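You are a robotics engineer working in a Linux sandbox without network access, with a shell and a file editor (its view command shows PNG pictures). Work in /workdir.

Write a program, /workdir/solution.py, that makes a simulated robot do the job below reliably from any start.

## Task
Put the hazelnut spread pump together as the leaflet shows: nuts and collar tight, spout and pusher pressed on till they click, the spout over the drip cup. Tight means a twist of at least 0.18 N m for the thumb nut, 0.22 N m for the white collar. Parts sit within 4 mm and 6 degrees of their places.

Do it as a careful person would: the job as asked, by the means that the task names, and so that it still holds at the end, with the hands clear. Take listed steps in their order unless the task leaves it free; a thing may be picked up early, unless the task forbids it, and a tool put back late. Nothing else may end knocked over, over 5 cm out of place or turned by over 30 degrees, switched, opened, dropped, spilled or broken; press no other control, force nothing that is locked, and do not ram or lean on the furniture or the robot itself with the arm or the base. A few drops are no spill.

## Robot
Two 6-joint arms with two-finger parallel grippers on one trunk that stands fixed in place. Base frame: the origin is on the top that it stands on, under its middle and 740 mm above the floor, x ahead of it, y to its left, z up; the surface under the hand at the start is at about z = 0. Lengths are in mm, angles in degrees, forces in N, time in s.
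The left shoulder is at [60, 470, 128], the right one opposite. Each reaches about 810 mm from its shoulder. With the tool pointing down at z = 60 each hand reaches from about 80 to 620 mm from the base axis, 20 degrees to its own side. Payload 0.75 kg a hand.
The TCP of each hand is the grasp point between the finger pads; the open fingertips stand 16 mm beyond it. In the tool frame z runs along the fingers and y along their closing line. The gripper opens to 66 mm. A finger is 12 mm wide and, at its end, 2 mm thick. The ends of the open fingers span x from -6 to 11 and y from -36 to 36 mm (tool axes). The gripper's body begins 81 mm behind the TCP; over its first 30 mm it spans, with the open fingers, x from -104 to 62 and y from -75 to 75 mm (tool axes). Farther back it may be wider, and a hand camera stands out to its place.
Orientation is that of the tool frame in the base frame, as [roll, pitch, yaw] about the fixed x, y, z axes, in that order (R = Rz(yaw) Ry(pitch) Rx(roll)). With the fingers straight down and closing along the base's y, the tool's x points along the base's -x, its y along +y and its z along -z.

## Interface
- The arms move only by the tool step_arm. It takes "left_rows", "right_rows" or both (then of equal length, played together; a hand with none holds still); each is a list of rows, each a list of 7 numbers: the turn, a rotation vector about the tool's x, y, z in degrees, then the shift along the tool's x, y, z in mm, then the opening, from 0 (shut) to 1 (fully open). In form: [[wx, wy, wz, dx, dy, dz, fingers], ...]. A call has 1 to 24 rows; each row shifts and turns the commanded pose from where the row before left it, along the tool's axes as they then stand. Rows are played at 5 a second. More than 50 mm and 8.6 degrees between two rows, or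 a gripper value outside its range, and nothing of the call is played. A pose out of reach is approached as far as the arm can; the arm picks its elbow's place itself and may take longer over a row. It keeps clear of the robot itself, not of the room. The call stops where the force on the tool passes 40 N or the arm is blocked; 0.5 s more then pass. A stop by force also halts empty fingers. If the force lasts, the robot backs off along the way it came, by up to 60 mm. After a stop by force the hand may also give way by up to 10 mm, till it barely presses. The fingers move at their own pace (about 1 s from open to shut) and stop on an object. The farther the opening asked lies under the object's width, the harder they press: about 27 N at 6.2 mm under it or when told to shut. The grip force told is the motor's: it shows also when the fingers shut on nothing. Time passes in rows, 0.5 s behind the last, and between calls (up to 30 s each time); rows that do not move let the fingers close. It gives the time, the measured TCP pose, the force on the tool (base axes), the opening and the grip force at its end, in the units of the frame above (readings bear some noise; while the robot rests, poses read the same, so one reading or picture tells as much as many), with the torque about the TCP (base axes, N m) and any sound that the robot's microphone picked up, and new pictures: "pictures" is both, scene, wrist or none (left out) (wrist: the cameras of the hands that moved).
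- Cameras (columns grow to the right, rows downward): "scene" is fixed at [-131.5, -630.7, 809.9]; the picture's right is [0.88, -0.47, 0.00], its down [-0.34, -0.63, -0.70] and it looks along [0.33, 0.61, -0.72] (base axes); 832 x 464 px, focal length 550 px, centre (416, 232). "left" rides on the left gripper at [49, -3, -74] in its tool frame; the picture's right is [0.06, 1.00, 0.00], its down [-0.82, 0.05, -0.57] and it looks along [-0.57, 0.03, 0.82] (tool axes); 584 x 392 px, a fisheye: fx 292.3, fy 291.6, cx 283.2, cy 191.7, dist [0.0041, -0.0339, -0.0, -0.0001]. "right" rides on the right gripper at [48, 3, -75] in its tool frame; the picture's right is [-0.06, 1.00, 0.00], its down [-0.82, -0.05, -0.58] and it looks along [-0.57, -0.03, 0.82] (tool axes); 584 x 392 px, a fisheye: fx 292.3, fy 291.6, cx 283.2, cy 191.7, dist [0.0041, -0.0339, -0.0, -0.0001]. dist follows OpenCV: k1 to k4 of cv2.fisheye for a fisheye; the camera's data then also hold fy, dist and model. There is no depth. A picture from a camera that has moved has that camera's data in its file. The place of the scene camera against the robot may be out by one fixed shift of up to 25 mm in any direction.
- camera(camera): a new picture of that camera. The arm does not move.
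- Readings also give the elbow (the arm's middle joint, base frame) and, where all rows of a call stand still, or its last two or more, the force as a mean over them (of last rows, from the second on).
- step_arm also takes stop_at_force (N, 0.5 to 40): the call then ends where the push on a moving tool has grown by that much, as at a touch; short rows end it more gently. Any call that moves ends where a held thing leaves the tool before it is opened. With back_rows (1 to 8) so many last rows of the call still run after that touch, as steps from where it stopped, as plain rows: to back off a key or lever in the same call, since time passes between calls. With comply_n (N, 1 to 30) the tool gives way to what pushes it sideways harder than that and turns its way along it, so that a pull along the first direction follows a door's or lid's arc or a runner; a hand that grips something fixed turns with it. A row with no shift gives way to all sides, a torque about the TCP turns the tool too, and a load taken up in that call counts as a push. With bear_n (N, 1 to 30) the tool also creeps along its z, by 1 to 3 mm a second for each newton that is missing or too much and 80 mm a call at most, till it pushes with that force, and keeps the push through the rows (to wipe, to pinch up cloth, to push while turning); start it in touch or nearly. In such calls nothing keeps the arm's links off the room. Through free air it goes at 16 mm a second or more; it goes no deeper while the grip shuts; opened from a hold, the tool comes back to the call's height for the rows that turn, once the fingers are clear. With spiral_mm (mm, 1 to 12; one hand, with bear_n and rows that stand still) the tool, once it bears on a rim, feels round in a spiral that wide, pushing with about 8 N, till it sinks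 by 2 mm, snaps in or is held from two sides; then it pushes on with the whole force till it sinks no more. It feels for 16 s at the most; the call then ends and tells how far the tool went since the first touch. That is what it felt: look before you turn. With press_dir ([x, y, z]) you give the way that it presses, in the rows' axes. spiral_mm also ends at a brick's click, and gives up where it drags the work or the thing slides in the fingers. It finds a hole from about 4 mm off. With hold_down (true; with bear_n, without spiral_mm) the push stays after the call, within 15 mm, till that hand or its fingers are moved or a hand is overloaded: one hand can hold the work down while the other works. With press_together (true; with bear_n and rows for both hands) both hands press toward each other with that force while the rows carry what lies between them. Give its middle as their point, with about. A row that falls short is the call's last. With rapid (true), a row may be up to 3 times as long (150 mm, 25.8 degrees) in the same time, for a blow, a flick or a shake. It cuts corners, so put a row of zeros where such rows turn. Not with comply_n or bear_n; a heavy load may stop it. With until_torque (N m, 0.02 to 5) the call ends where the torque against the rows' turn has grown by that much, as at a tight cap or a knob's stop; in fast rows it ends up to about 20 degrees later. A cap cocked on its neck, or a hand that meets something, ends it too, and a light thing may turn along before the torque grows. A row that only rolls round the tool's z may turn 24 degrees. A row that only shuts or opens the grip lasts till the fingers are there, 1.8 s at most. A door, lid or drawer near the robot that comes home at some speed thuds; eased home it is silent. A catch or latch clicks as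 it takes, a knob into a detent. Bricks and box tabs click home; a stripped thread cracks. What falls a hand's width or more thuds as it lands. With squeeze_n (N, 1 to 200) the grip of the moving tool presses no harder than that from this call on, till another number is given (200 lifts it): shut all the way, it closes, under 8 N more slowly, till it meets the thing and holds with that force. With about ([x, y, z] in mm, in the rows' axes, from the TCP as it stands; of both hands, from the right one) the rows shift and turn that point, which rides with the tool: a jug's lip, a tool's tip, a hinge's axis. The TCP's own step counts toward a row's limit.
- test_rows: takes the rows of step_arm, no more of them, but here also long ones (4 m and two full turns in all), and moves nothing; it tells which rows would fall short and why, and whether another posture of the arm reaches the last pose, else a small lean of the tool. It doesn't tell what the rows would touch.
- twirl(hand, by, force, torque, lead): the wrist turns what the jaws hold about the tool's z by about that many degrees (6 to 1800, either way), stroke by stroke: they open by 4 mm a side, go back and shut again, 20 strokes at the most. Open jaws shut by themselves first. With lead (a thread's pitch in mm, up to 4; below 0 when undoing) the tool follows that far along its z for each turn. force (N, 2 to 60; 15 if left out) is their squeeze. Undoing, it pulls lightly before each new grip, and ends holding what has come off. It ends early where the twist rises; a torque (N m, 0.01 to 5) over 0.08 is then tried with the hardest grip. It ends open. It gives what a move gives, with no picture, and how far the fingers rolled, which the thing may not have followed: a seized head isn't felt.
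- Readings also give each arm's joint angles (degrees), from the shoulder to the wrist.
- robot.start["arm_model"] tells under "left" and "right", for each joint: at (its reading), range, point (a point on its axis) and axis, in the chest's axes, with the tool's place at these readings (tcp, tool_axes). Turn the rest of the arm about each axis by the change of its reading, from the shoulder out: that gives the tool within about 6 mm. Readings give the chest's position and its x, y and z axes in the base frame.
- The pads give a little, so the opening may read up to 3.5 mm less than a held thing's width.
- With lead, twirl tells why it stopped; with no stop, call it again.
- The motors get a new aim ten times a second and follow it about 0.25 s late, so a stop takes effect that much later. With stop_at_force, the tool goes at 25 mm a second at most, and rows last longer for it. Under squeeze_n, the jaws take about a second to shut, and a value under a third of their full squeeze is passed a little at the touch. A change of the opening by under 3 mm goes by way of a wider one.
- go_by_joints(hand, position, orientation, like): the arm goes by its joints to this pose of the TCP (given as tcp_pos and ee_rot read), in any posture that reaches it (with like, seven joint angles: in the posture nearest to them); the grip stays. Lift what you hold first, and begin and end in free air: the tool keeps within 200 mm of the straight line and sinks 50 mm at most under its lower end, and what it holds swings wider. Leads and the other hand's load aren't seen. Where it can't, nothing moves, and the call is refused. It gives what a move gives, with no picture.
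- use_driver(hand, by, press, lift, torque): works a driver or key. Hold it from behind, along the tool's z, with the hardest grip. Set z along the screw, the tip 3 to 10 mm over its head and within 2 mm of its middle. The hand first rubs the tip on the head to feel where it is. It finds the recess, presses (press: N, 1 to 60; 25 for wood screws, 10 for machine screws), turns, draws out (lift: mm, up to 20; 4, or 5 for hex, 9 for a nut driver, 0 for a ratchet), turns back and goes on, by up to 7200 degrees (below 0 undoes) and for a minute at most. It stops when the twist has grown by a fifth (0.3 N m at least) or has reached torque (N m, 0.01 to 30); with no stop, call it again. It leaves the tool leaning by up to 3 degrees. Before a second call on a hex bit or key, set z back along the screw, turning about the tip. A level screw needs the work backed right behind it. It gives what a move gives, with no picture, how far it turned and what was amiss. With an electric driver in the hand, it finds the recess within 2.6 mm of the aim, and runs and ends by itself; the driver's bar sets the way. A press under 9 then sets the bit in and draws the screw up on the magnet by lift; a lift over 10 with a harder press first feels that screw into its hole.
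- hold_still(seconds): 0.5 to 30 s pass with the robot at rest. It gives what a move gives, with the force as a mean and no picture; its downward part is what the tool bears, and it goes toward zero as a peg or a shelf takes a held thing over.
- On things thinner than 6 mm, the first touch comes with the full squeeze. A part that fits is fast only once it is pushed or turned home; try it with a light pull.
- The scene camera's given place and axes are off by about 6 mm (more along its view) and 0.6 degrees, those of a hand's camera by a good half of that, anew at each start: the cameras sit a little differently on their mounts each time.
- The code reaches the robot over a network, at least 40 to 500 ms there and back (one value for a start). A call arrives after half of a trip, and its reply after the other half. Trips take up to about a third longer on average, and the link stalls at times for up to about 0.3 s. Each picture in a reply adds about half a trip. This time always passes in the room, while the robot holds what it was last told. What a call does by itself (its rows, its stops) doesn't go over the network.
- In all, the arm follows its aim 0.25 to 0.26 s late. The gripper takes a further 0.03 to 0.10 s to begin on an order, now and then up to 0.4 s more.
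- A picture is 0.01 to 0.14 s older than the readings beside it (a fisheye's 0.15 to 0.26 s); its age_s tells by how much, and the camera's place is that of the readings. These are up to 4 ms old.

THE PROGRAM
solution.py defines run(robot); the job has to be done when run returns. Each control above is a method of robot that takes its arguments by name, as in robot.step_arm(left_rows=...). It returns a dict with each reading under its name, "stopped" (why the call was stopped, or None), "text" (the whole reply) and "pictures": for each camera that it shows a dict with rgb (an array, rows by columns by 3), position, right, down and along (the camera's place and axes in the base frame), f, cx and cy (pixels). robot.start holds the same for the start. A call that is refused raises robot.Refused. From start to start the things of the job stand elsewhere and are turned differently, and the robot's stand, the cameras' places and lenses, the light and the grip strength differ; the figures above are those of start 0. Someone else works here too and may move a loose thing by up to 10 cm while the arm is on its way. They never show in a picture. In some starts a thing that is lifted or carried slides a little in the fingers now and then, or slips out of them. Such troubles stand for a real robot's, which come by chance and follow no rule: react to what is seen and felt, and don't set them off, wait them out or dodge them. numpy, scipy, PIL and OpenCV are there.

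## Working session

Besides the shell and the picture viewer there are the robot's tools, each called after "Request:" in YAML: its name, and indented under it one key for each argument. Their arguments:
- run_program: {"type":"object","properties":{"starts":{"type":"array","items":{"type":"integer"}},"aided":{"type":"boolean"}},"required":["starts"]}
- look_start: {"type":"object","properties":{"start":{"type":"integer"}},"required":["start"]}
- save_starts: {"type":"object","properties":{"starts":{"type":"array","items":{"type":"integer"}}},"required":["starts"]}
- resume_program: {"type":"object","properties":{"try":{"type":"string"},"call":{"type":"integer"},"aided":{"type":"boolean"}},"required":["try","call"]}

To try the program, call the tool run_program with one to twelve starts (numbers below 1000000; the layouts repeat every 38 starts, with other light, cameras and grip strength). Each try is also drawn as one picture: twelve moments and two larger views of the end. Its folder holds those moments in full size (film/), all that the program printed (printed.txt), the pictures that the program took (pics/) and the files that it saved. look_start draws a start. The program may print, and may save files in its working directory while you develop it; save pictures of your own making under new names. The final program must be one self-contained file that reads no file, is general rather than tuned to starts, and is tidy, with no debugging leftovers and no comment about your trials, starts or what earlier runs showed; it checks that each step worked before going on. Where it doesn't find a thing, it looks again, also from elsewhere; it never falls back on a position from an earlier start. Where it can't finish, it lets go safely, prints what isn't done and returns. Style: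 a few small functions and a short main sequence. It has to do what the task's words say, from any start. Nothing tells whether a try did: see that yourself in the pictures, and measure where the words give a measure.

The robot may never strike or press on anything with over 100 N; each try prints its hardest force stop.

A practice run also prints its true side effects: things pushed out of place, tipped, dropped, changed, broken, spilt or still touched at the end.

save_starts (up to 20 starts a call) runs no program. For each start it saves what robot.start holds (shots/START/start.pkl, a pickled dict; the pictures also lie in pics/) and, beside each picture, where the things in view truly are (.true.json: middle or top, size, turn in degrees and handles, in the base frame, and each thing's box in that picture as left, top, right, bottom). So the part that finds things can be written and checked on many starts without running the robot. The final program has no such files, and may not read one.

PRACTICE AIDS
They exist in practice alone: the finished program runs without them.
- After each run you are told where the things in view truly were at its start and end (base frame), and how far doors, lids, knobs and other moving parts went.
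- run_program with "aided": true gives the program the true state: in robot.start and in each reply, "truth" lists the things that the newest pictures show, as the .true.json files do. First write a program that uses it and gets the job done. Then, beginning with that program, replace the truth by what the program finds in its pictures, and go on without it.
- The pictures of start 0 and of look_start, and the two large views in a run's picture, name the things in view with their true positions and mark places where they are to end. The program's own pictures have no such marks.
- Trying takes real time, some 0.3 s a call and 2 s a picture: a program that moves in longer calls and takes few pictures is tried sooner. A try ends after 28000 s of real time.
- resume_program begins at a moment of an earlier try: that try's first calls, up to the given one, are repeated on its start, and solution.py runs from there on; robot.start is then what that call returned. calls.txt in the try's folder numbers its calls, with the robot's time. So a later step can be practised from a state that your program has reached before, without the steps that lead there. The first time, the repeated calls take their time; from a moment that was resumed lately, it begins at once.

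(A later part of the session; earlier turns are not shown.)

```bash
cd /workdir; mkdir -p dev; cat > dev/layouts.py <<'E'
import json,pickle,numpy as np,collections
R=collections.defaultdict(list)
for s in range(40):
    seen={}
    for c in ['scene','left','right']:
        d=json.load(open(f'shots/{s}/pics/000_{c}.true.json'))
        for t in d['things']:
            seen[(t['name'],tuple(t['centre']))]=t
    for k,t in seen.items(): R[t['name']].append((s,t))
    p=pickle.load(open(f'shots/{s}/start.pkl','rb'))
    sc=p['pictures']['scene']
    print(s,len(seen),sc['position'],sc['along'],sc['f'],sc['rgb'].shape,p['pictures']['left']['f'],p['pictures']['left']['rgb'].shape,p['left_tcp_pos'],p['right_tcp_pos'],p['arm_model']['left']['point'][1],p['chest position'])
for n,l in R.items():
    print(n,len(l))
    print('  ',' '.join(f"{s}:({t['centre'][0]:.0f},{t['centre'][1]:.0f},{t['centre'][2]:.0f}|{t['yaw']:.0f})" for s,t in l))
    print('  sizes',set(tuple(t['size']) for s,t in l), set(t['tilt'] for s,t in l))
E
python3 dev/layouts.py
```

```text
0 16 [-131.5 -630.7  809.9] [ 0.3286  0.6145 -0.7172] 549.9 (464, 832, 3) 292.3 (392, 584, 3) [319.3, 154.2, 247.0] [327.4, -136.1, 247.2] [60.0, 470.0, 0.0] [-0.1, 0.1, 128.1]
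1 16 [-362.5 -938.   876.1] [ 0.467   0.6924 -0.5501] 637.4 (464, 832, 3) 292.3 (392, 584, 3) [318.9, 154.8, 247.2] [323.9, -143.1, 246.0] [60.0, 470.0, 0.0] [-0.1, -0.0, 128.0]
2 16 [ -44.7  162.6 1117.3] [ 0.3431 -0.0637 -0.9372] 549.6 (464, 832, 3) 292.3 (392, 584, 3) [351.4, 48.6, 244.7] [293.3, -199.3, 284.8] [60.0, 470.0, 0.0] [-0.1, 0.0, 128.0]
3 16 [-141.  -289.4 1444.6] [ 0.3081  0.2071 -0.9285] 637.4 (464, 832, 3) 292.3 (392, 584, 3) [342.6, 91.5, 267.6] [295.9, -194.6, 277.8] [60.0, 470.0, 0.0] [-0.2, 0.0, 128.0]
4 16 [ -33.2  257.7 1427. ] [ 0.2863 -0.1368 -0.9483] 637.4 (464, 832, 3) 292.3 (392, 584, 3) [335.0, 116.5, 245.7] [312.4, -166.9, 246.4] [60.0, 470.0, 0.0] [0.1, 0.1, 128.0]
5 16 [-19.7 584.8 903.1] [ 0.3512 -0.4762 -0.8061] 508.2 (464, 832, 3) 292.3 (392, 584, 3) [350.9, 52.3, 246.1] [270.7, -228.8, 326.3] [60.0, 470.0, 0.0] [-0.0, 0.2, 128.0]
6 16 [-334.1 -580.6  710.1] [ 0.57    0.5889 -0.5729] 637.4 (464, 832, 3) 292.3 (392, 584, 3) [320.8, 150.6, 287.0] [328.7, -133.1, 245.9] [60.0, 470.0, 0.0] [-0.1, -0.2, 128.1]
7 15 [-160.2 -588.6  849.4] [ 0.476   0.5127 -0.7145] 526.0 (464, 832, 3) 292.3 (392, 584, 3) [300.1, 470.0, 325.9] [314.8, -276.3, 331.3] [60.0, 470.0, 0.0] [-0.0, -0.0, 127.8]
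8 16 [-218.9  499.6  842.4] [ 0.5943 -0.4202 -0.6858] 579.5 (464, 832, 3) 292.3 (392, 584, 3) [328.9, 131.7, 246.0] [313.5, -165.1, 246.1] [60.0, 470.0, 0.0] [0.0, -0.0, 128.0]
9 16 [-364.2 -567.5 1139. ] [ 0.4852  0.3904 -0.7824] 637.4 (464, 832, 3) 292.3 (392, 584, 3) [341.7, 93.8, 245.5] [305.9, -179.7, 247.1] [60.0, 470.0, 0.0] [-0.3, -0.0, 127.9]
10 16 [-1304.5 -1762.2  1540.7] [ 0.5698  0.6565 -0.4944] 637.4 (464, 832, 3) 292.3 (392, 584, 3) [332.7, 253.8, 278.4] [336.5, -109.7, 246.7] [60.0, 470.0, 0.0] [-0.1, 0.0, 128.1]
11 15 [-197.6 -872.8 1024. ] [ 0.3706  0.6327 -0.68  ] 637.4 (464, 832, 3) 292.3 (392, 584, 3) [288.0, 34.7, 246.1] [341.6, -241.9, 247.9] [60.0, 470.0, 0.0] [0.0, -0.0, 128.2]
12 16 [ 45.9 515.7 978.9] [ 0.3073 -0.3829 -0.8712] 594.9 (464, 832, 3) 292.3 (392, 584, 3) [337.7, 108.3, 245.1] [349.9, -229.7, 247.1] [60.0, 470.0, 0.0] [-0.1, -0.0, 128.0]
13 16 [-697.1 -940.3 1357.5] [ 0.518   0.5265 -0.6742] 637.4 (464, 832, 3) 292.3 (392, 584, 3) [349.8, 60.3, 244.6] [284.3, -210.8, 316.6] [60.0, 470.0, 0.0] [-0.1, -0.2, 128.2]
14 16 [-159.7   10.9 1458.2] [ 0.285   0.0473 -0.9573] 637.4 (464, 832, 3) 292.3 (392, 584, 3) [328.1, 134.7, 245.9] [336.0, -110.9, 245.8] [60.0, 470.0, 0.0] [-0.0, -0.1, 128.1]
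15 15 [-81.3  14.2 623. ] [ 0.4729  0.0854 -0.877 ] 378.1 (464, 832, 3) 292.3 (392, 584, 3) [322.5, 147.1, 247.3] [339.4, -102.4, 246.2] [60.0, 470.0, 0.0] [0.0, -0.1, 128.0]
16 16 [-72.6 612.3 926.2] [ 0.3416 -0.4575 -0.821 ] 460.3 (464, 832, 3) 292.3 (392, 584, 3) [328.1, 133.9, 247.2] [326.0, -137.7, 280.6] [60.0, 470.0, 0.0] [-0.0, 0.1, 128.1]
17 16 [-349.2 -795.  1537. ] [ 0.4191  0.4057 -0.8123] 637.4 (464, 832, 3) 292.3 (392, 584, 3) [289.9, 19.0, 244.4] [280.3, -217.0, 323.7] [60.0, 470.0, 0.0] [0.1, 0.0, 128.0]
18 15 [  90.9   45.8 1073.3] [ 0.258   0.0262 -0.9658] 500.9 (464, 832, 3) 292.3 (392, 584, 3) [273.8, 95.5, 277.8] [290.9, -202.7, 270.7] [60.0, 470.0, 0.0] [0.0, 0.0, 128.1]
19 16 [-408.9 -796.  1049.9] [ 0.4642  0.5684 -0.6793] 637.4 (464, 832, 3) 292.3 (392, 584, 3) [396.3, 470.3, 243.5] [397.6, -401.8, 248.2] [60.0, 470.0, 0.0] [-0.1, 0.1, 127.9]
20 16 [   8.2  -64.8 1145.3] [ 0.2465  0.1253 -0.961 ] 463.4 (464, 832, 3) 292.3 (392, 584, 3) [339.3, 102.0, 245.6] [300.4, -187.8, 281.4] [60.0, 470.0, 0.0] [-0.1, -0.1, 128.0]
21 16 [-247.7  586.7  845.6] [ 0.5214 -0.4008 -0.7533] 524.2 (464, 832, 3) 292.3 (392, 584, 3) [324.5, 143.2, 246.8] [332.6, -121.1, 245.9] [60.0, 470.0, 0.0] [-0.1, 0.1, 128.0]
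22 16 [-132.3 -674.8 1195.8] [ 0.2924  0.5137 -0.8066] 637.4 (464, 832, 3) 292.3 (392, 584, 3) [320.4, 151.7, 247.4] [313.7, -165.6, 247.7] [60.0, 470.0, 0.0] [0.2, 0.2, 128.0]
23 16 [-476.1 -877.7 1436.6] [ 0.4338  0.4966 -0.7518] 637.4 (464, 832, 3) 292.3 (392, 584, 3) [346.9, 74.3, 246.0] [293.8, -198.2, 279.1] [60.0, 470.0, 0.0] [-0.0, 0.1, 128.0]
24 16 [ 29.  559.9 940.7] [ 0.269  -0.4563 -0.8482] 528.6 (464, 832, 3) 292.3 (392, 584, 3) [344.0, 87.0, 246.7] [301.9, -185.6, 247.9] [60.0, 470.0, 0.0] [-0.0, -0.1, 127.8]
25 16 [ -27.8  -41.6 1087.1] [ 0.2909  0.0467 -0.9556] 601.1 (464, 832, 3) 292.3 (392, 584, 3) [313.0, 166.3, 247.4] [324.7, -141.4, 247.2] [60.0, 470.0, 0.0] [-0.3, 0.1, 128.0]
26 16 [-212.1  578.2  832. ] [ 0.4736 -0.497  -0.7272] 464.2 (464, 832, 3) 292.3 (392, 584, 3) [344.3, 83.5, 246.2] [332.6, -254.5, 248.4] [60.0, 470.0, 0.0] [0.1, -0.3, 127.9]
27 15 [ -54.7  127.9 1485.8] [ 0.1829 -0.0323 -0.9826] 637.4 (464, 832, 3) 292.3 (392, 584, 3) [321.0, 151.0, 285.5] [320.0, -152.1, 246.9] [60.0, 470.0, 0.0] [0.0, 0.0, 128.1]
28 16 [-268.7 -436.7  932.1] [ 0.5237  0.4127 -0.7453] 602.0 (464, 832, 3) 292.3 (392, 584, 3) [396.6, 471.2, 290.1] [362.9, -433.6, 294.9] [60.0, 470.0, 0.0] [-0.2, 0.1, 128.0]
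29 15 [-153.4  573.1  916.4] [ 0.4665 -0.3777 -0.7999] 446.9 (464, 832, 3) 292.3 (392, 584, 3) [315.2, 161.8, 246.3] [280.4, -73.2, 279.2] [60.0, 470.0, 0.0] [0.1, -0.0, 128.1]
30 15 [-401.6 -743.7  828.8] [ 0.5869  0.5877 -0.5569] 637.4 (464, 832, 3) 292.3 (392, 584, 3) [290.5, 203.4, 286.5] [345.9, -77.5, 244.6] [60.0, 470.0, 0.0] [0.0, -0.1, 127.9]
31 16 [-221.1 -620.5  654.8] [ 0.5077  0.6261 -0.5919] 598.6 (464, 832, 3) 292.3 (392, 584, 3) [288.0, 36.4, 244.6] [345.0, -236.6, 246.6] [60.0, 470.0, 0.0] [-0.0, 0.0, 127.9]
32 16 [-112.4 -378.   974.2] [ 0.3334  0.3692 -0.8675] 415.6 (464, 832, 3) 292.3 (392, 584, 3) [306.9, 176.6, 246.7] [324.6, -141.4, 271.8] [60.0, 470.0, 0.0] [-0.1, 0.1, 127.9]
33 15 [-106.5  341.  1418.3] [ 0.2343 -0.2333 -0.9438] 637.4 (464, 832, 3) 292.3 (392, 584, 3) [300.1, 470.7, 325.6] [268.8, -321.2, 332.1] [60.0, 470.0, 0.0] [-0.0, -0.2, 128.0]
34 16 [ 117.2 -102.5 1117.9] [ 0.2478  0.0773 -0.9657] 598.8 (464, 832, 3) 292.3 (392, 584, 3) [281.1, 72.4, 269.4] [360.0, -298.9, 282.1] [60.0, 470.0, 0.0] [-0.0, -0.0, 128.0]
35 16 [-67.9 564.5 970.7] [ 0.3146 -0.4641 -0.828 ] 555.2 (464, 832, 3) 292.3 (392, 584, 3) [303.4, 182.9, 247.9] [279.3, -78.9, 290.1] [60.0, 470.0, 0.0] [0.1, 0.0, 128.2]
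36 15 [-197.9 -672.8 1143.4] [ 0.3355  0.5781 -0.7438] 637.4 (464, 832, 3) 292.3 (392, 584, 3) [326.3, 139.0, 247.1] [305.9, -180.3, 301.0] [60.0, 470.0, 0.0] [-0.0, -0.2, 128.0]
37 15 [ -65.1  331.2 1412.7] [ 0.3081 -0.1369 -0.9415] 637.4 (464, 832, 3) 292.3 (392, 584, 3) [289.4, 24.9, 245.4] [291.5, -201.7, 302.8] [60.0, 470.0, 0.0] [0.1, -0.1, 128.1]
38 16 [  -5.7  -52.8 1127.3] [ 0.2073  0.1278 -0.9699] 442.5 (464, 832, 3) 292.3 (392, 584, 3) [319.0, 154.8, 246.6] [338.4, -105.4, 246.7] [60.0, 470.0, 0.0] [-0.1, 0.1, 128.1]
39 16 [-117.1  617.8  928.9] [ 0.4467 -0.4405 -0.7787] 467.8 (464, 832, 3) 292.3 (392, 584, 3) [325.9, 139.8, 247.1] [305.3, -179.7, 282.9] [60.0, 470.0, 0.0] [0.1, 0.0, 128.1]
pump housing 40
   0:(352,30,64|-84) 1:(354,126,64|77) 2:(324,15,64|-89) 3:(164,-59,64|179) 4:(353,-25,64|-90) 5:(207,4,64|-73) 6:(368,-40,64|-83) 7:(316,-28,64|-1) 8:(353,-25,64|-90) 9:(255,30,64|-91) 10:(463,84,64|-87) 11:(325,-11,64|-175) 12:(297,-28,64|-90) 13:(372,-23,64|-85) 14:(314,10,64|-85) 15:(340,109,64|-89) 16:(373,64,64|89) 17:(326,-70,64|-90) 18:(366,54,64|-92) 19:(235,34,64|173) 20:(262,13,64|-91) 21:(270,86,64|-83) 22:(367,-38,64|89) 23:(183,-42,64|14) 24:(343,87,64|-90) 25:(403,-58,64|-2) 26:(317,30,64|-100) 27:(309,99,64|-90) 28:(443,-31,64|173) 29:(445,95,64|-79) 30:(334,64,64|-85) 31:(221,14,64|-93) 32:(290,12,64|-82) 33:(295,-89,64|-86) 34:(353,-25,64|-90) 35:(235,58,64|-95) 36:(223,39,64|165) 37:(243,28,64|-139) 38:(352,30,64|-84) 39:(354,126,64|77)
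  sizes {(176.0, 206.0, 127.0)} {0}
yellow liner 40
   0:(389,216,47|101) 1:(256,331,47|-93) 2:(444,211,47|-85) 3:(352,112,47|-148) 4:(409,229,47|-99) 5:(447,271,47|171) 6:(450,154,47|-109) 7:(503,382,47|-101) 8:(581,-12,47|-87) 9:(340,190,47|0) 10:(493,271,47|83) 11:(501,56,47|-9) 12:(327,164,47|0) 13:(495,160,47|61) 14:(499,103,47|-171) 15:(464,469,47|-4) 16:(345,291,47|62) 17:(411,96,47|-94) 18:(413,245,47|84) 19:(414,152,47|-82) 20:(439,221,47|-170) 21:(8,251,47|156) 22:(442,137,47|-97) 23:(383,120,47|11) 24:(441,277,47|-102) 25:(436,300,47|153) 26:(433,235,47|65) 27:(474,445,47|40) 28:(477,188,47|-99) 29:(419,326,47|-6) 30:(518,259,47|-88) 31:(285,218,47|-74) 32:(357,296,47|4) 33:(382,100,47|-3) 34:(264,267,47|-179) 35:(426,191,47|75) 36:(417,177,47|-165) 37:(492,9,47|166) 38:(389,216,47|101) 39:(256,331,47|-93)
  sizes {(98.0, 96.0, 93.0)} {0}
pump cover 40
   0:(110,141,12|17) 1:(21,195,12|-161) 2:(99,187,12|-159) 3:(104,160,12|-127) 4:(191,295,12|-63) 5:(97,232,12|-171) 6:(141,195,12|81) 7:(356,217,12|95) 8:(312,265,12|-113) 9:(106,237,12|161) 10:(146,184,12|-20) 11:(253,272,12|-171) 12:(141,261,12|-66) 13:(265,289,12|-161) 14:(312,186,12|4) 15:(208,304,12|-165) 16:(57,224,12|-89) 17:(162,155,12|-56) 18:(247,424,12|-46) 19:(20,254,12|-103) 20:(209,255,12|-43) 21:(385,318,12|22) 22:(249,243,12|172) 23:(83,225,12|82) 24:(247,328,12|81) 25:(249,160,12|-94) 26:(221,299,12|-159) 27:(320,330,12|-82) 28:(313,208,12|-81) 29:(205,286,12|-64) 30:(367,296,12|-64) 31:(117,227,12|-61) 32:(156,309,12|173) 33:(141,237,12|-140) 34:(434,220,12|-132) 35:(253,236,12|177) 36:(270,312,12|81) 37:(146,284,12|166) 38:(110,141,12|17) 39:(21,195,12|-161)
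  sizes {(176.0, 104.0, 24.0)} {0}
white barrel 40
   0:(154,4,61|-124) 1:(451,-199,61|163) 2:(494,-301,61|-43) 3:(324,-50,61|-50) 4:(513,-119,61|-71) 5:(295,-205,61|-18) 6:(589,13,61|-105) 7:(332,-189,61|-129) 8:(187,-77,61|-98) 9:(496,-345,61|161) 10:(300,78,61|-23) 11:(558,-275,61|23) 12:(118,-85,61|-176) 13:(583,-115,61|-149) 14:(118,-109,61|-79) 15:(362,-227,61|-28) 16:(291,-370,61|-20) 17:(308,-251,61|-106) 18:(639,-165,61|162) 19:(503,-197,61|159) 20:(235,-131,61|151) 21:(460,-250,61|-3) 22:(544,-65,61|174) 23:(292,-452,61|-128) 24:(273,-369,61|141) 25:(379,143,61|-177) 26:(298,-399,61|-11) 27:(212,-314,61|148) 28:(282,-143,61|114) 29:(135,-213,61|134) 30:(489,112,61|-52) 31:(221,-151,61|40) 32:(57,-232,61|-107) 33:(458,-45,61|80) 34:(578,-456,61|-172) 35:(98,-105,61|125) 36:(413,33,61|-67) 37:(369,-156,61|-172) 38:(154,4,61|-124) 39:(451,-199,61|163)
  sizes {(42.0, 42.0, 122.0)} {0}
valve ball 40
   0:(326,-314,35|-96) 1:(345,-273,35|-90) 2:(496,-195,35|-108) 3:(345,-423,35|-90) 4:(418,-353,35|-83) 5:(394,-297,35|-93) 6:(497,-386,35|-95) 7:(521,-363,35|-81) 8:(340,-351,35|-115) 9:(345,-323,35|-90) 10:(449,-290,35|-90) 11:(445,-373,35|-90) 12:(369,-356,35|-87) 13:(437,-389,35|-90) 14:(442,-368,35|-90) 15:(482,-277,35|-100) 16:(349,-259,35|-89) 17:(502,-338,35|-101) 18:(426,-296,35|-95) 19:(345,-423,35|-90) 20:(429,-302,35|-89) 21:(373,-296,35|-95) 22:(480,-401,35|-92) 23:(355,-356,35|-90) 24:(430,-225,35|-63) 25:(399,-467,35|-69) 26:(389,-308,35|-92) 27:(445,-273,35|-90) 28:(471,-407,35|-102) 29:(443,-296,35|-91) 30:(512,-174,35|-96) 31:(295,-323,35|-90) 32:(432,-321,35|-123) 33:(395,-423,35|-90) 34:(527,-318,35|-118) 35:(377,-338,35|-90) 36:(395,-279,35|-94) 37:(452,-305,35|-90) 38:(326,-314,35|-96) 39:(345,-273,35|-90)
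  sizes {(16.0, 16.0, 16.0)} {0}
return spring 39
   0:(254,-417,35|163) 1:(180,63,35|-126) 2:(187,21,35|-159) 3:(485,-359,35|-136) 4:(218,-419,35|115) 5:(170,-288,35|-127) 6:(309,-410,35|-103) 7:(412,-421,35|-113) 8:(561,-235,35|93) 9:(105,-38,35|127) 10:(324,-5,35|130) 11:(514,-134,35|-153) 12:(520,-141,35|52) 13:(367,-419,35|20) 14:(505,-192,35|-177) 15:(361,-72,35|14) 16:(425,-136,35|152) 17:(608,-454,35|82) 18:(541,69,35|-36) 19:(245,-206,11|172) 20:(487,46,35|143) 21:(160,-122,35|89) 22:(559,-123,35|67) 23:(354,-95,35|47) 24:(163,34,35|12) 25:(209,-402,35|153) 26:(474,-130,35|-55) 27:(166,23,35|-60) 28:(167,-316,35|75) 29:(660,-94,35|66) 30:(396,-318,35|-159) 31:(373,-350,35|-100) 32:(230,-340,35|-75) 33:(301,-424,35|166) 34:(280,-236,35|137) 35:(272,-187,35|74) 37:(333,209,35|-137) 38:(254,-417,35|163) 39:(180,63,35|-126)
  sizes {(24.0, 23.0, 70.0)} {0, 90}
blue piston 40
   0:(153,-173,46|83) 1:(492,-303,46|116) 2:(419,-170,46|146) 3:(390,4,46|91) 4:(578,-151,46|44) 5:(429,-442,46|9) 6:(119,-95,46|-120) 7:(241,-252,46|-61) 8:(554,-329,46|169) 9:(421,-98,46|82) 10:(331,-70,46|71) 11:(284,-449,46|104) 12:(462,-263,46|132) 13:(481,-407,46|10) 14:(532,-19,46|84) 15:(271,-98,46|-152) 16:(281,-300,46|-102) 17:(303,-418,46|6) 18:(308,-273,46|-44) 19:(220,-311,46|13) 20:(392,-363,46|-85) 21:(473,-34,46|72) 22:(411,-208,46|-20) 23:(531,-52,46|141) 24:(269,-111,46|15) 25:(355,-223,46|-74) 26:(276,-328,46|-65) 27:(338,-131,46|71) 28:(356,-429,46|-103) 29:(574,-163,46|58) 30:(585,-288,46|33) 31:(427,-308,46|149) 32:(441,46,46|-179) 33:(233,-254,46|-46) 34:(410,-186,46|-79) 35:(445,-131,46|156) 36:(492,-224,46|-59) 37:(559,-310,10|103) 38:(153,-173,46|83) 39:(492,-303,46|116)
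  sizes {(25.0, 25.0, 92.0)} {0, 95}
red portion ring 40
   0:(-21,-202,8|-115) 1:(367,-392,8|145) 2:(299,-410,8|76) 3:(189,-512,8|-62) 4:(292,-225,8|-141) 5:(326,-273,8|11) 6:(150,-370,8|-48) 7:(136,-271,8|-128) 8:(266,114,8|40) 9:(113,-365,8|-60) 10:(180,-294,8|-104) 11:(470,-81,8|178) 12:(272,-264,8|-115) 13:(275,-364,8|28) 14:(273,-279,8|-5) 15:(399,-17,8|56) 16:(260,-81,8|41) 17:(635,-397,8|113) 18:(524,-37,8|-32) 19:(382,-105,8|56) 20:(317,-229,8|-35) 21:(137,-181,8|-10) 22:(338,-232,8|-129) 23:(87,-241,8|-119) 24:(360,-321,8|131) 25:(271,-162,8|89) 26:(75,-98,8|-108) 27:(621,-24,8|-169) 28:(203,-177,8|70) 29:(267,-326,8|-150) 30:(367,-165,8|173) 31:(219,-372,8|133) 32:(80,11,8|-72) 33:(137,-195,8|57) 34:(498,-71,8|154) 35:(194,-102,8|14) 36:(271,-223,8|5) 37:(202,-156,8|77) 38:(-21,-202,8|-115) 39:(367,-392,8|145)
  sizes {(24.0, 23.0, 16.0)} {0}
drip cup 40
   0:(341,355,9|121) 1:(376,455,9|160) 2:(410,448,9|134) 3:(191,340,9|135) 4:(444,352,9|38) 5:(403,432,9|87) 6:(292,344,9|-78) 7:(387,381,9|-38) 8:(474,278,9|-147) 9:(318,314,9|-51) 10:(332,522,9|-163) 11:(469,184,9|-175) 12:(277,383,9|-99) 13:(538,343,9|171) 14:(502,317,9|17) 15:(267,554,9|-45) 16:(425,463,9|116) 17:(327,207,9|57) 18:(488,407,9|0) 19:(230,385,9|-41) 20:(300,433,9|36) 21:(187,538,9|173) 22:(439,411,9|116) 23:(375,406,9|156) 24:(493,418,9|163) 25:(77,105,9|30) 26:(388,505,9|85) 27:(459,306,9|56) 28:(138,292,9|138) 29:(422,473,9|64) 30:(82,306,9|5) 31:(311,461,9|-1) 32:(255,511,9|-141) 33:(416,296,9|15) 34:(410,375,9|97) 35:(215,446,9|-44) 36:(346,456,9|-169) 37:(213,509,9|19) 38:(341,355,9|121) 39:(376,455,9|160)
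  sizes {(70.0, 55.0, 18.0)} {0}
thumb nut 80
   0:(211,311,8|-92) 0:(125,263,8|-43) 1:(432,323,8|-121) 1:(209,443,8|176) 2:(351,168,8|-176) 2:(170,343,8|153) 3:(235,241,8|81) 3:(300,249,8|-73) 4:(460,103,8|153) 4:(330,430,8|-91) 5:(252,278,8|-44) 5:(455,127,8|68) 6:(164,326,8|126) 6:(424,334,8|-23) 7:(531,225,8|39) 7:(104,266,8|-106) 8:(376,408,8|174) 8:(454,104,8|14) 9:(221,367,8|-3) 9:(294,462,8|163) 10:(186,391,8|-107) 10:(457,376,8|-131) 11:(298,439,8|-105) 11:(409,279,8|71) 12:(320,293,8|118) 12:(476,198,8|-116) 13:(91,302,8|-16) 13:(514,261,8|34) 14:(195,416,8|-74) 14:(160,117,8|78) 15:(462,277,8|-126) 15:(357,320,8|145) 16:(216,430,8|159) 16:(205,539,8|113) 17:(381,338,8|-21) 17:(482,323,8|106) 18:(499,213,8|113) 18:(228,184,8|155) 19:(124,187,8|-121) 19:(231,259,8|94) 20:(194,416,8|31) 20:(346,203,8|136) 21:(143,219,8|-120) 21:(415,436,8|-73) 22:(210,349,8|-139) 22:(405,262,8|-156) 23:(229,194,8|-140) 23:(302,207,8|-170) 24:(401,416,8|-17) 24:(550,228,8|-90) 25:(161,314,8|-17) 25:(327,403,8|94) 26:(241,491,8|-165) 26:(410,371,8|112) 27:(125,358,8|161) 27:(365,530,8|-139) 28:(88,44,8|157) 28:(379,366,8|-173) 29:(305,575,8|63) 29:(293,457,8|8) 30:(320,553,8|125) 30:(507,493,8|-121) 31:(292,372,8|40) 31:(177,368,8|80) 32:(357,423,8|22) 32:(449,176,8|-15) 33:(239,50,8|-145) 33:(105,-11,8|-66) 34:(288,404,8|155) 34:(140,369,8|-175) 35:(426,342,8|-37) 35:(118,208,8|-66) 36:(103,202,8|168) 36:(159,373,8|66) 37:(466,226,8|176) 37:(444,409,8|-62) 38:(211,311,8|-92) 38:(125,263,8|-43) 39:(432,323,8|-121) 39:(209,443,8|176)
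  sizes {(28.0, 27.0, 16.0)} {0}
white collar 40
   0:(159,-344,14|118) 1:(199,-363,14|30) 2:(366,-389,14|-174) 3:(257,-237,14|129) 4:(527,18,14|-119) 5:(515,-3,14|-148) 6:(382,-284,14|90) 7:(526,-23,14|122) 8:(181,-342,14|-96) 9:(207,-176,14|160) 10:(127,-106,14|-121) 11:(324,-363,14|17) 12:(214,-187,14|111) 13:(78,-279,14|-87) 14:(348,-326,14|-26) 15:(113,-50,14|50) 16:(77,-258,14|32) 17:(159,-343,14|39) 18:(212,42,14|-7) 19:(249,-477,14|45) 20:(26,-293,14|-60) 21:(486,40,14|57) 22:(213,-371,14|-68) 23:(174,-267,14|89) 24:(524,40,14|-6) 25:(516,-316,14|-133) 26:(243,-140,14|-44) 27:(512,-10,14|-91) 28:(194,27,14|-167) 29:(305,-77,14|21) 30:(146,28,14|147) 31:(129,-135,14|-48) 32:(172,-199,14|-63) 33:(491,-226,14|-172) 34:(361,-479,14|-19) 35:(262,-319,14|-58) 36:(202,-196,14|28) 37:(635,-74,14|-59) 38:(159,-344,14|118) 39:(199,-363,14|30)
  sizes {(56.0, 56.0, 28.0)} {0}
steel spout 40
   0:(531,-95,18|166) 1:(198,-152,18|-118) 2:(170,-233,18|-160) 3:(132,-254,18|-91) 4:(133,-58,18|60) 5:(547,-279,18|34) 6:(604,-88,18|147) 7:(239,-458,18|-48) 8:(578,-137,18|65) 9:(49,-264,18|-85) 10:(627,-188,18|21) 11:(165,-150,18|20) 12:(637,-233,18|78) 13:(264,-263,18|-178) 14:(345,-185,18|-26) 15:(521,50,18|55) 16:(192,163,18|-49) 17:(412,-248,18|15) 18:(307,-165,18|-149) 19:(235,-155,18|72) 20:(278,-299,18|-66) 21:(278,-140,18|-168) 22:(216,-78,18|-167) 23:(553,-230,18|166) 24:(580,-360,18|81) 25:(179,-186,18|-77) 26:(259,-222,18|-77) 27:(245,-166,18|168) 28:(332,-250,18|76) 29:(358,-210,18|-2) 30:(153,-233,18|-169) 31:(152,-304,18|-13) 32:(270,-190,18|-8) 33:(353,-516,18|53) 34:(333,-243,18|-3) 35:(449,-61,18|106) 36:(553,-128,18|19) 37:(349,-347,18|51) 38:(531,-95,18|166) 39:(198,-152,18|-118)
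  sizes {(27.0, 123.0, 37.0)} {0}
brown pusher 40
   0:(165,-243,11|-156) 1:(238,-234,11|-14) 2:(257,-252,11|177) 3:(176,-366,11|127) 4:(219,-297,11|144) 5:(274,-424,11|125) 6:(186,-65,11|96) 7:(181,-162,11|78) 8:(332,-441,11|-10) 9:(224,-300,11|-138) 10:(225,-99,11|139) 11:(324,-276,11|-62) 12:(224,-455,11|-165) 13:(143,-125,11|46) 14:(564,-215,11|56) 15:(112,-296,11|-34) 16:(191,-192,11|-162) 17:(399,-369,11|-100) 18:(216,-260,11|138) 19:(451,-311,11|75) 20:(84,-53,11|59) 21:(257,-249,11|74) 22:(159,-257,11|108) 23:(199,-346,11|133) 24:(210,-216,11|166) 25:(43,-248,11|97) 26:(563,-81,11|-65) 27:(568,-220,11|104) 28:(281,-347,11|34) 29:(169,102,11|-136) 30:(169,-112,11|-58) 31:(369,-74,11|16) 32:(294,-304,11|-74) 33:(315,-246,11|67) 34:(190,-331,11|-116) 35:(580,-142,11|-7) 36:(282,-134,11|114) 37:(294,-189,11|-166) 38:(165,-243,11|-156) 39:(238,-234,11|-14)
  sizes {(40.0, 40.0, 21.0)} {0}
draining block 40
   0:(336,-221,14|-96) 1:(345,-180,14|-90) 2:(525,-107,14|-108) 3:(345,-330,14|-90) 4:(406,-261,14|-83) 5:(399,-204,14|-93) 6:(506,-294,14|-95) 7:(507,-271,14|-81) 8:(379,-267,14|-115) 9:(345,-230,14|-90) 10:(449,-197,14|-90) 11:(445,-280,14|-90) 12:(365,-263,14|-87) 13:(436,-296,14|-90) 14:(443,-275,14|-90) 15:(499,-185,14|-100) 16:(347,-166,14|-89) 17:(520,-246,14|-101) 18:(434,-203,14|-95) 19:(345,-330,14|-90) 20:(428,-209,14|-89) 21:(381,-203,14|-95) 22:(483,-309,14|-92) 23:(356,-263,14|-90) 24:(388,-142,14|-63) 25:(366,-380,14|-69) 26:(392,-216,14|-92) 27:(445,-180,14|-90) 28:(491,-317,14|-102) 29:(444,-203,14|-91) 30:(521,-82,14|-96) 31:(295,-230,14|-90) 32:(482,-243,14|-123) 33:(395,-330,14|-90) 34:(571,-236,14|-118) 35:(377,-245,14|-90) 36:(402,-186,14|-94) 37:(452,-212,14|-90) 38:(336,-221,14|-96) 39:(345,-180,14|-90)
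  sizes {(240.0, 60.0, 28.0)} {0}
pump leaflet 31
   0:(589,315,133|-90) 1:(589,365,133|-90) 2:(636,352,133|-89) 3:(589,215,133|-90) 4:(649,310,133|-96) 5:(639,315,133|-90) 6:(668,313,133|-92) 8:(689,265,133|-90) 9:(533,332,133|-92) 10:(685,331,133|-91) 12:(613,323,133|-89) 13:(689,265,133|-90) 14:(689,265,133|-90) 16:(589,365,133|-90) 17:(661,225,133|-92) 19:(581,219,133|-90) 20:(617,388,133|-91) 21:(621,313,133|-86) 22:(642,251,133|-90) 23:(576,228,133|-93) 24:(680,274,133|-89) 25:(626,139,133|-90) 26:(620,291,133|-87) 28:(673,254,133|-94) 31:(532,314,133|-91) 32:(634,279,133|-90) 34:(662,228,133|-85) 35:(612,368,133|-86) 36:(631,336,133|-91) 38:(589,315,133|-90) 39:(589,365,133|-90)
  sizes {(420.0, 193.0, 265.0)} {0}
```

```bash
cd /workdir; cat > dev/mont.py <<'E'
import sys,pickle,numpy as np,cv2
def mont(ims,n):
    h,w=ims[0].shape[:2]
    while len(ims)%n: ims.append(np.zeros_like(ims[0]))
    return np.vstack([np.hstack(ims[i:i+n]) for i in range(0,len(ims),n)])
if __name__=='__main__':
    cam=sys.argv[1]; ss=[int(a) for a in sys.argv[3:]]
    ims=[]
    for s in ss:
        im=pickle.load(open(f'shots/{s}/start.pkl','rb'))['pictures'][cam]['rgb'][:,:,::-1].copy()
        cv2.putText(im,str(s),(5,25),0,0.9,(0,255,255),2); ims.append(im)
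    cv2.imwrite(sys.argv[2],mont(ims,2))
E
python3 dev/mont.py scene pics/m1.png 2 5 7 8 12 15; python3 dev/mont.py scene pics/m2.png 3 10 19 23 33 37
```

```text
(no output)
```

View /workdir/pics/m1.png

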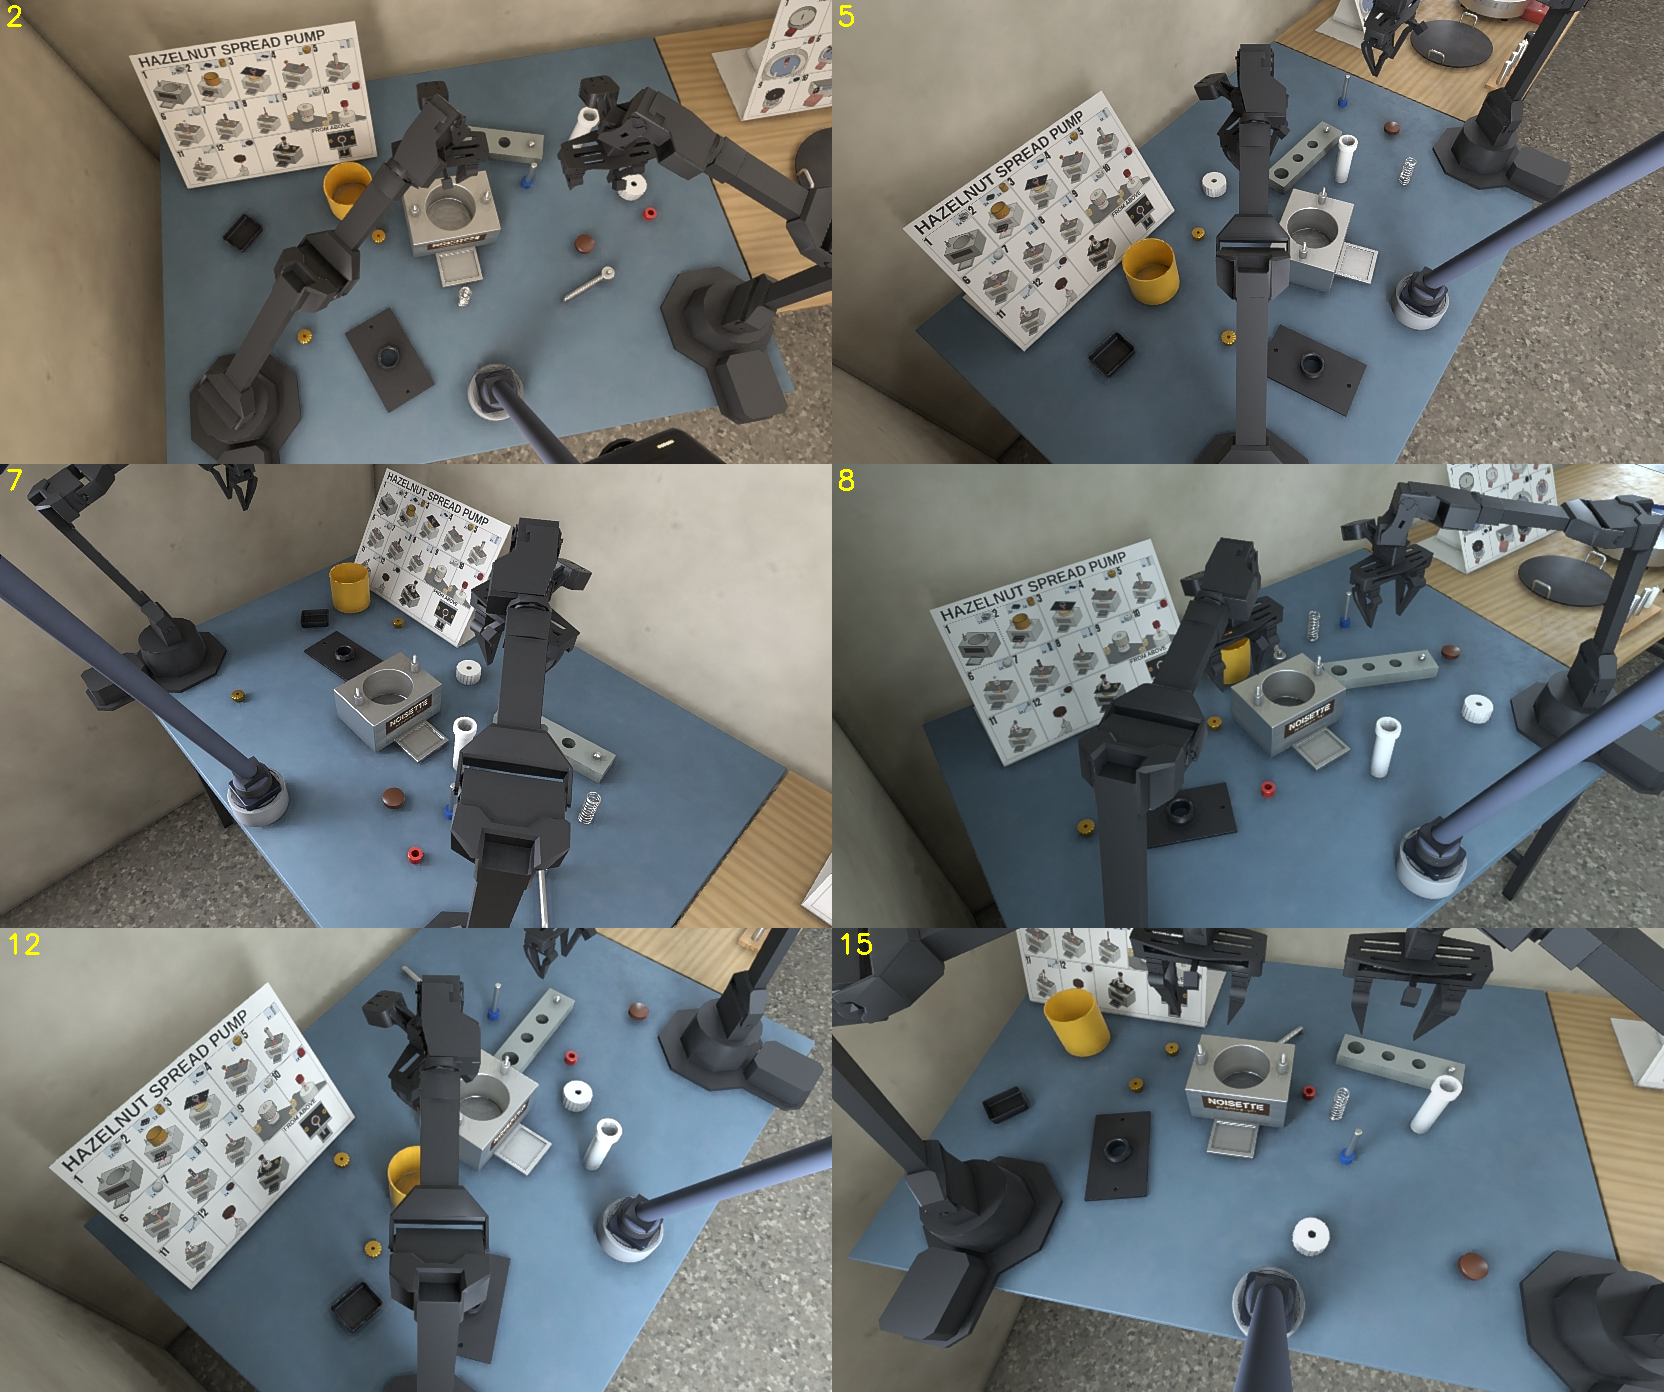

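View /workdir/pics/m2.png

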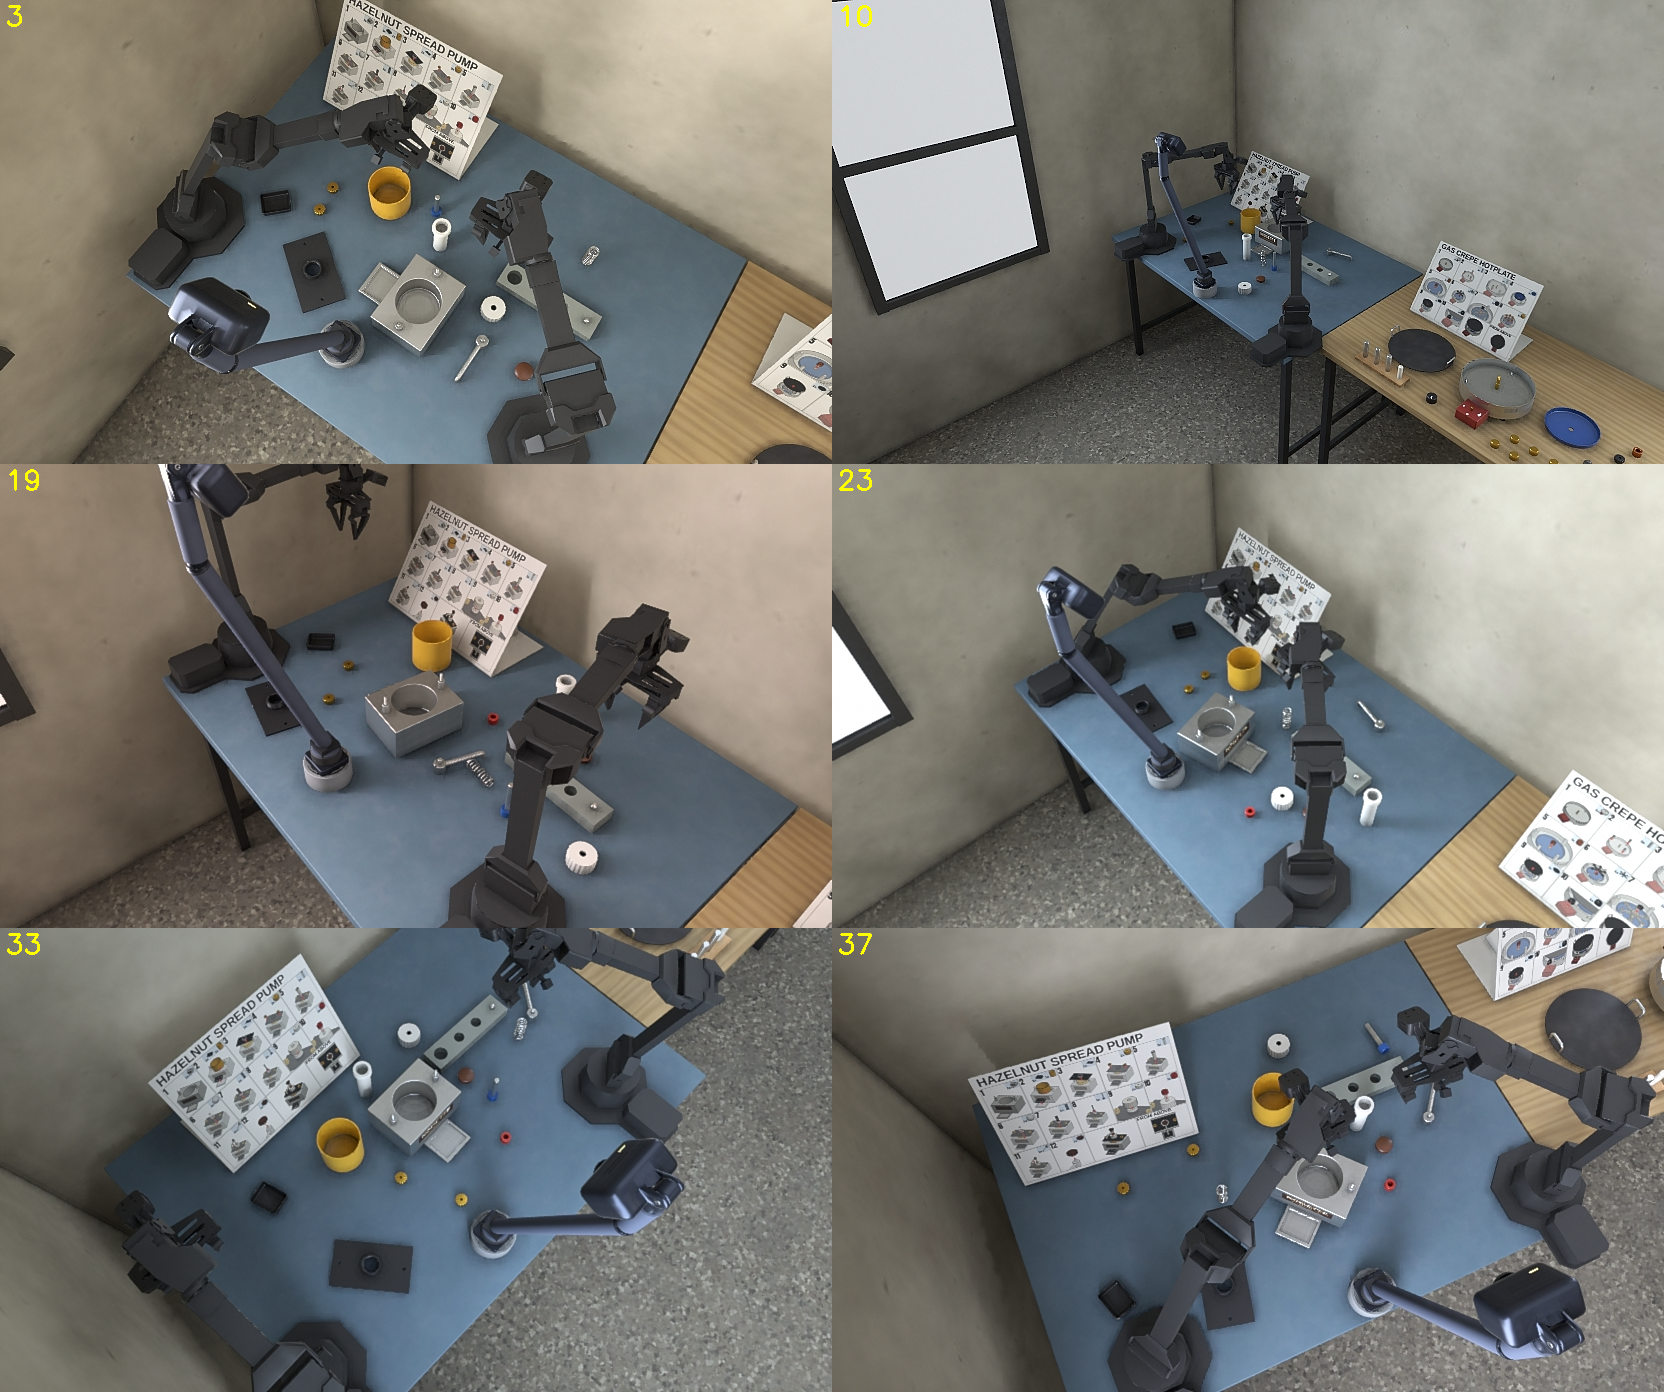

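```bash
cd /workdir; cat > solution.py <<'E'
import numpy as np, os, sys, time
from scipy.spatial.transform import Rotation as Rot

def pose(r, h):
    return np.array(r[h+'_tcp_pos']), Rot.from_euler('xyz', r[h+'_ee_rot'], degrees=True).as_matrix()

class Arm:
    def __init__(s, robot, h):
        s.robot=robot; s.h=h; s.p,s.R=pose(robot.start,h); s.g=1.0
    def go(s,p,R,g=None,pictures='none',step=40,**kw):
        if g is not None: s.g=g
        rv=Rot.from_matrix(s.R.T@R).as_rotvec()
        n=int(max(1,np.ceil(np.linalg.norm(p-s.p)/step),np.ceil(np.degrees(np.linalg.norm(rv))/8)))
        rows=[];Rc=s.R.copy();d=(p-s.p)/n
        for i in range(n):
            rows.append([*np.degrees(rv/n),*(Rc.T@d),s.g]); Rc=Rc@Rot.from_rotvec(rv/n).as_matrix()
        rows+= [[0,0,0,0,0,0,s.g]]*2
        rows=[[float(x) for x in r] for r in rows]
        while rows:
            r=s.robot.step_arm(**{s.h+'_rows':rows[:24]},**({'pictures':pictures} if len(rows)<=24 and pictures!='none' else {}),**kw); rows=rows[24:]
        s.p,s.R=np.array(p,float),R
        pm,Rm=pose(r,s.h)
        print('cmd',np.round(p,1),'got',np.round(pm-p,1),np.round(np.degrees(Rot.from_matrix(Rm@R.T).as_rotvec()),1),r['stopped'],r[s.h+'_ft_force'],r[s.h+'_joint angles'])
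        return r

def run(robot):
    print(os.getcwd(), os.listdir('.'), sys.version, os.path.exists('/workdir/dev'))
    L=Arm(robot,'left')
    R0=np.diag([-1.,1,-1])
    R=Rot.from_euler('y',-25,degrees=True).as_matrix()@R0
    r=L.go(np.array([330,315,290.]),R0)
    r=L.go(np.array([400,315,260.]),R,pictures='wrist')
    print(r['text'])
    for z,x in ((215,530),(150,500),(95,472)):
        ys=[475,395,315,235,155]
        if z==95: ys=[475,395,315]
        if z==150: ys=ys[::-1]
        for y in ys:
            if z==150 and y<300: L.go(np.array([x,y,z+10.]),R,pictures='wrist')
            else: L.go(np.array([x,y,z*1.]),R,pictures='wrist')
E
```

```text
(no output)
```

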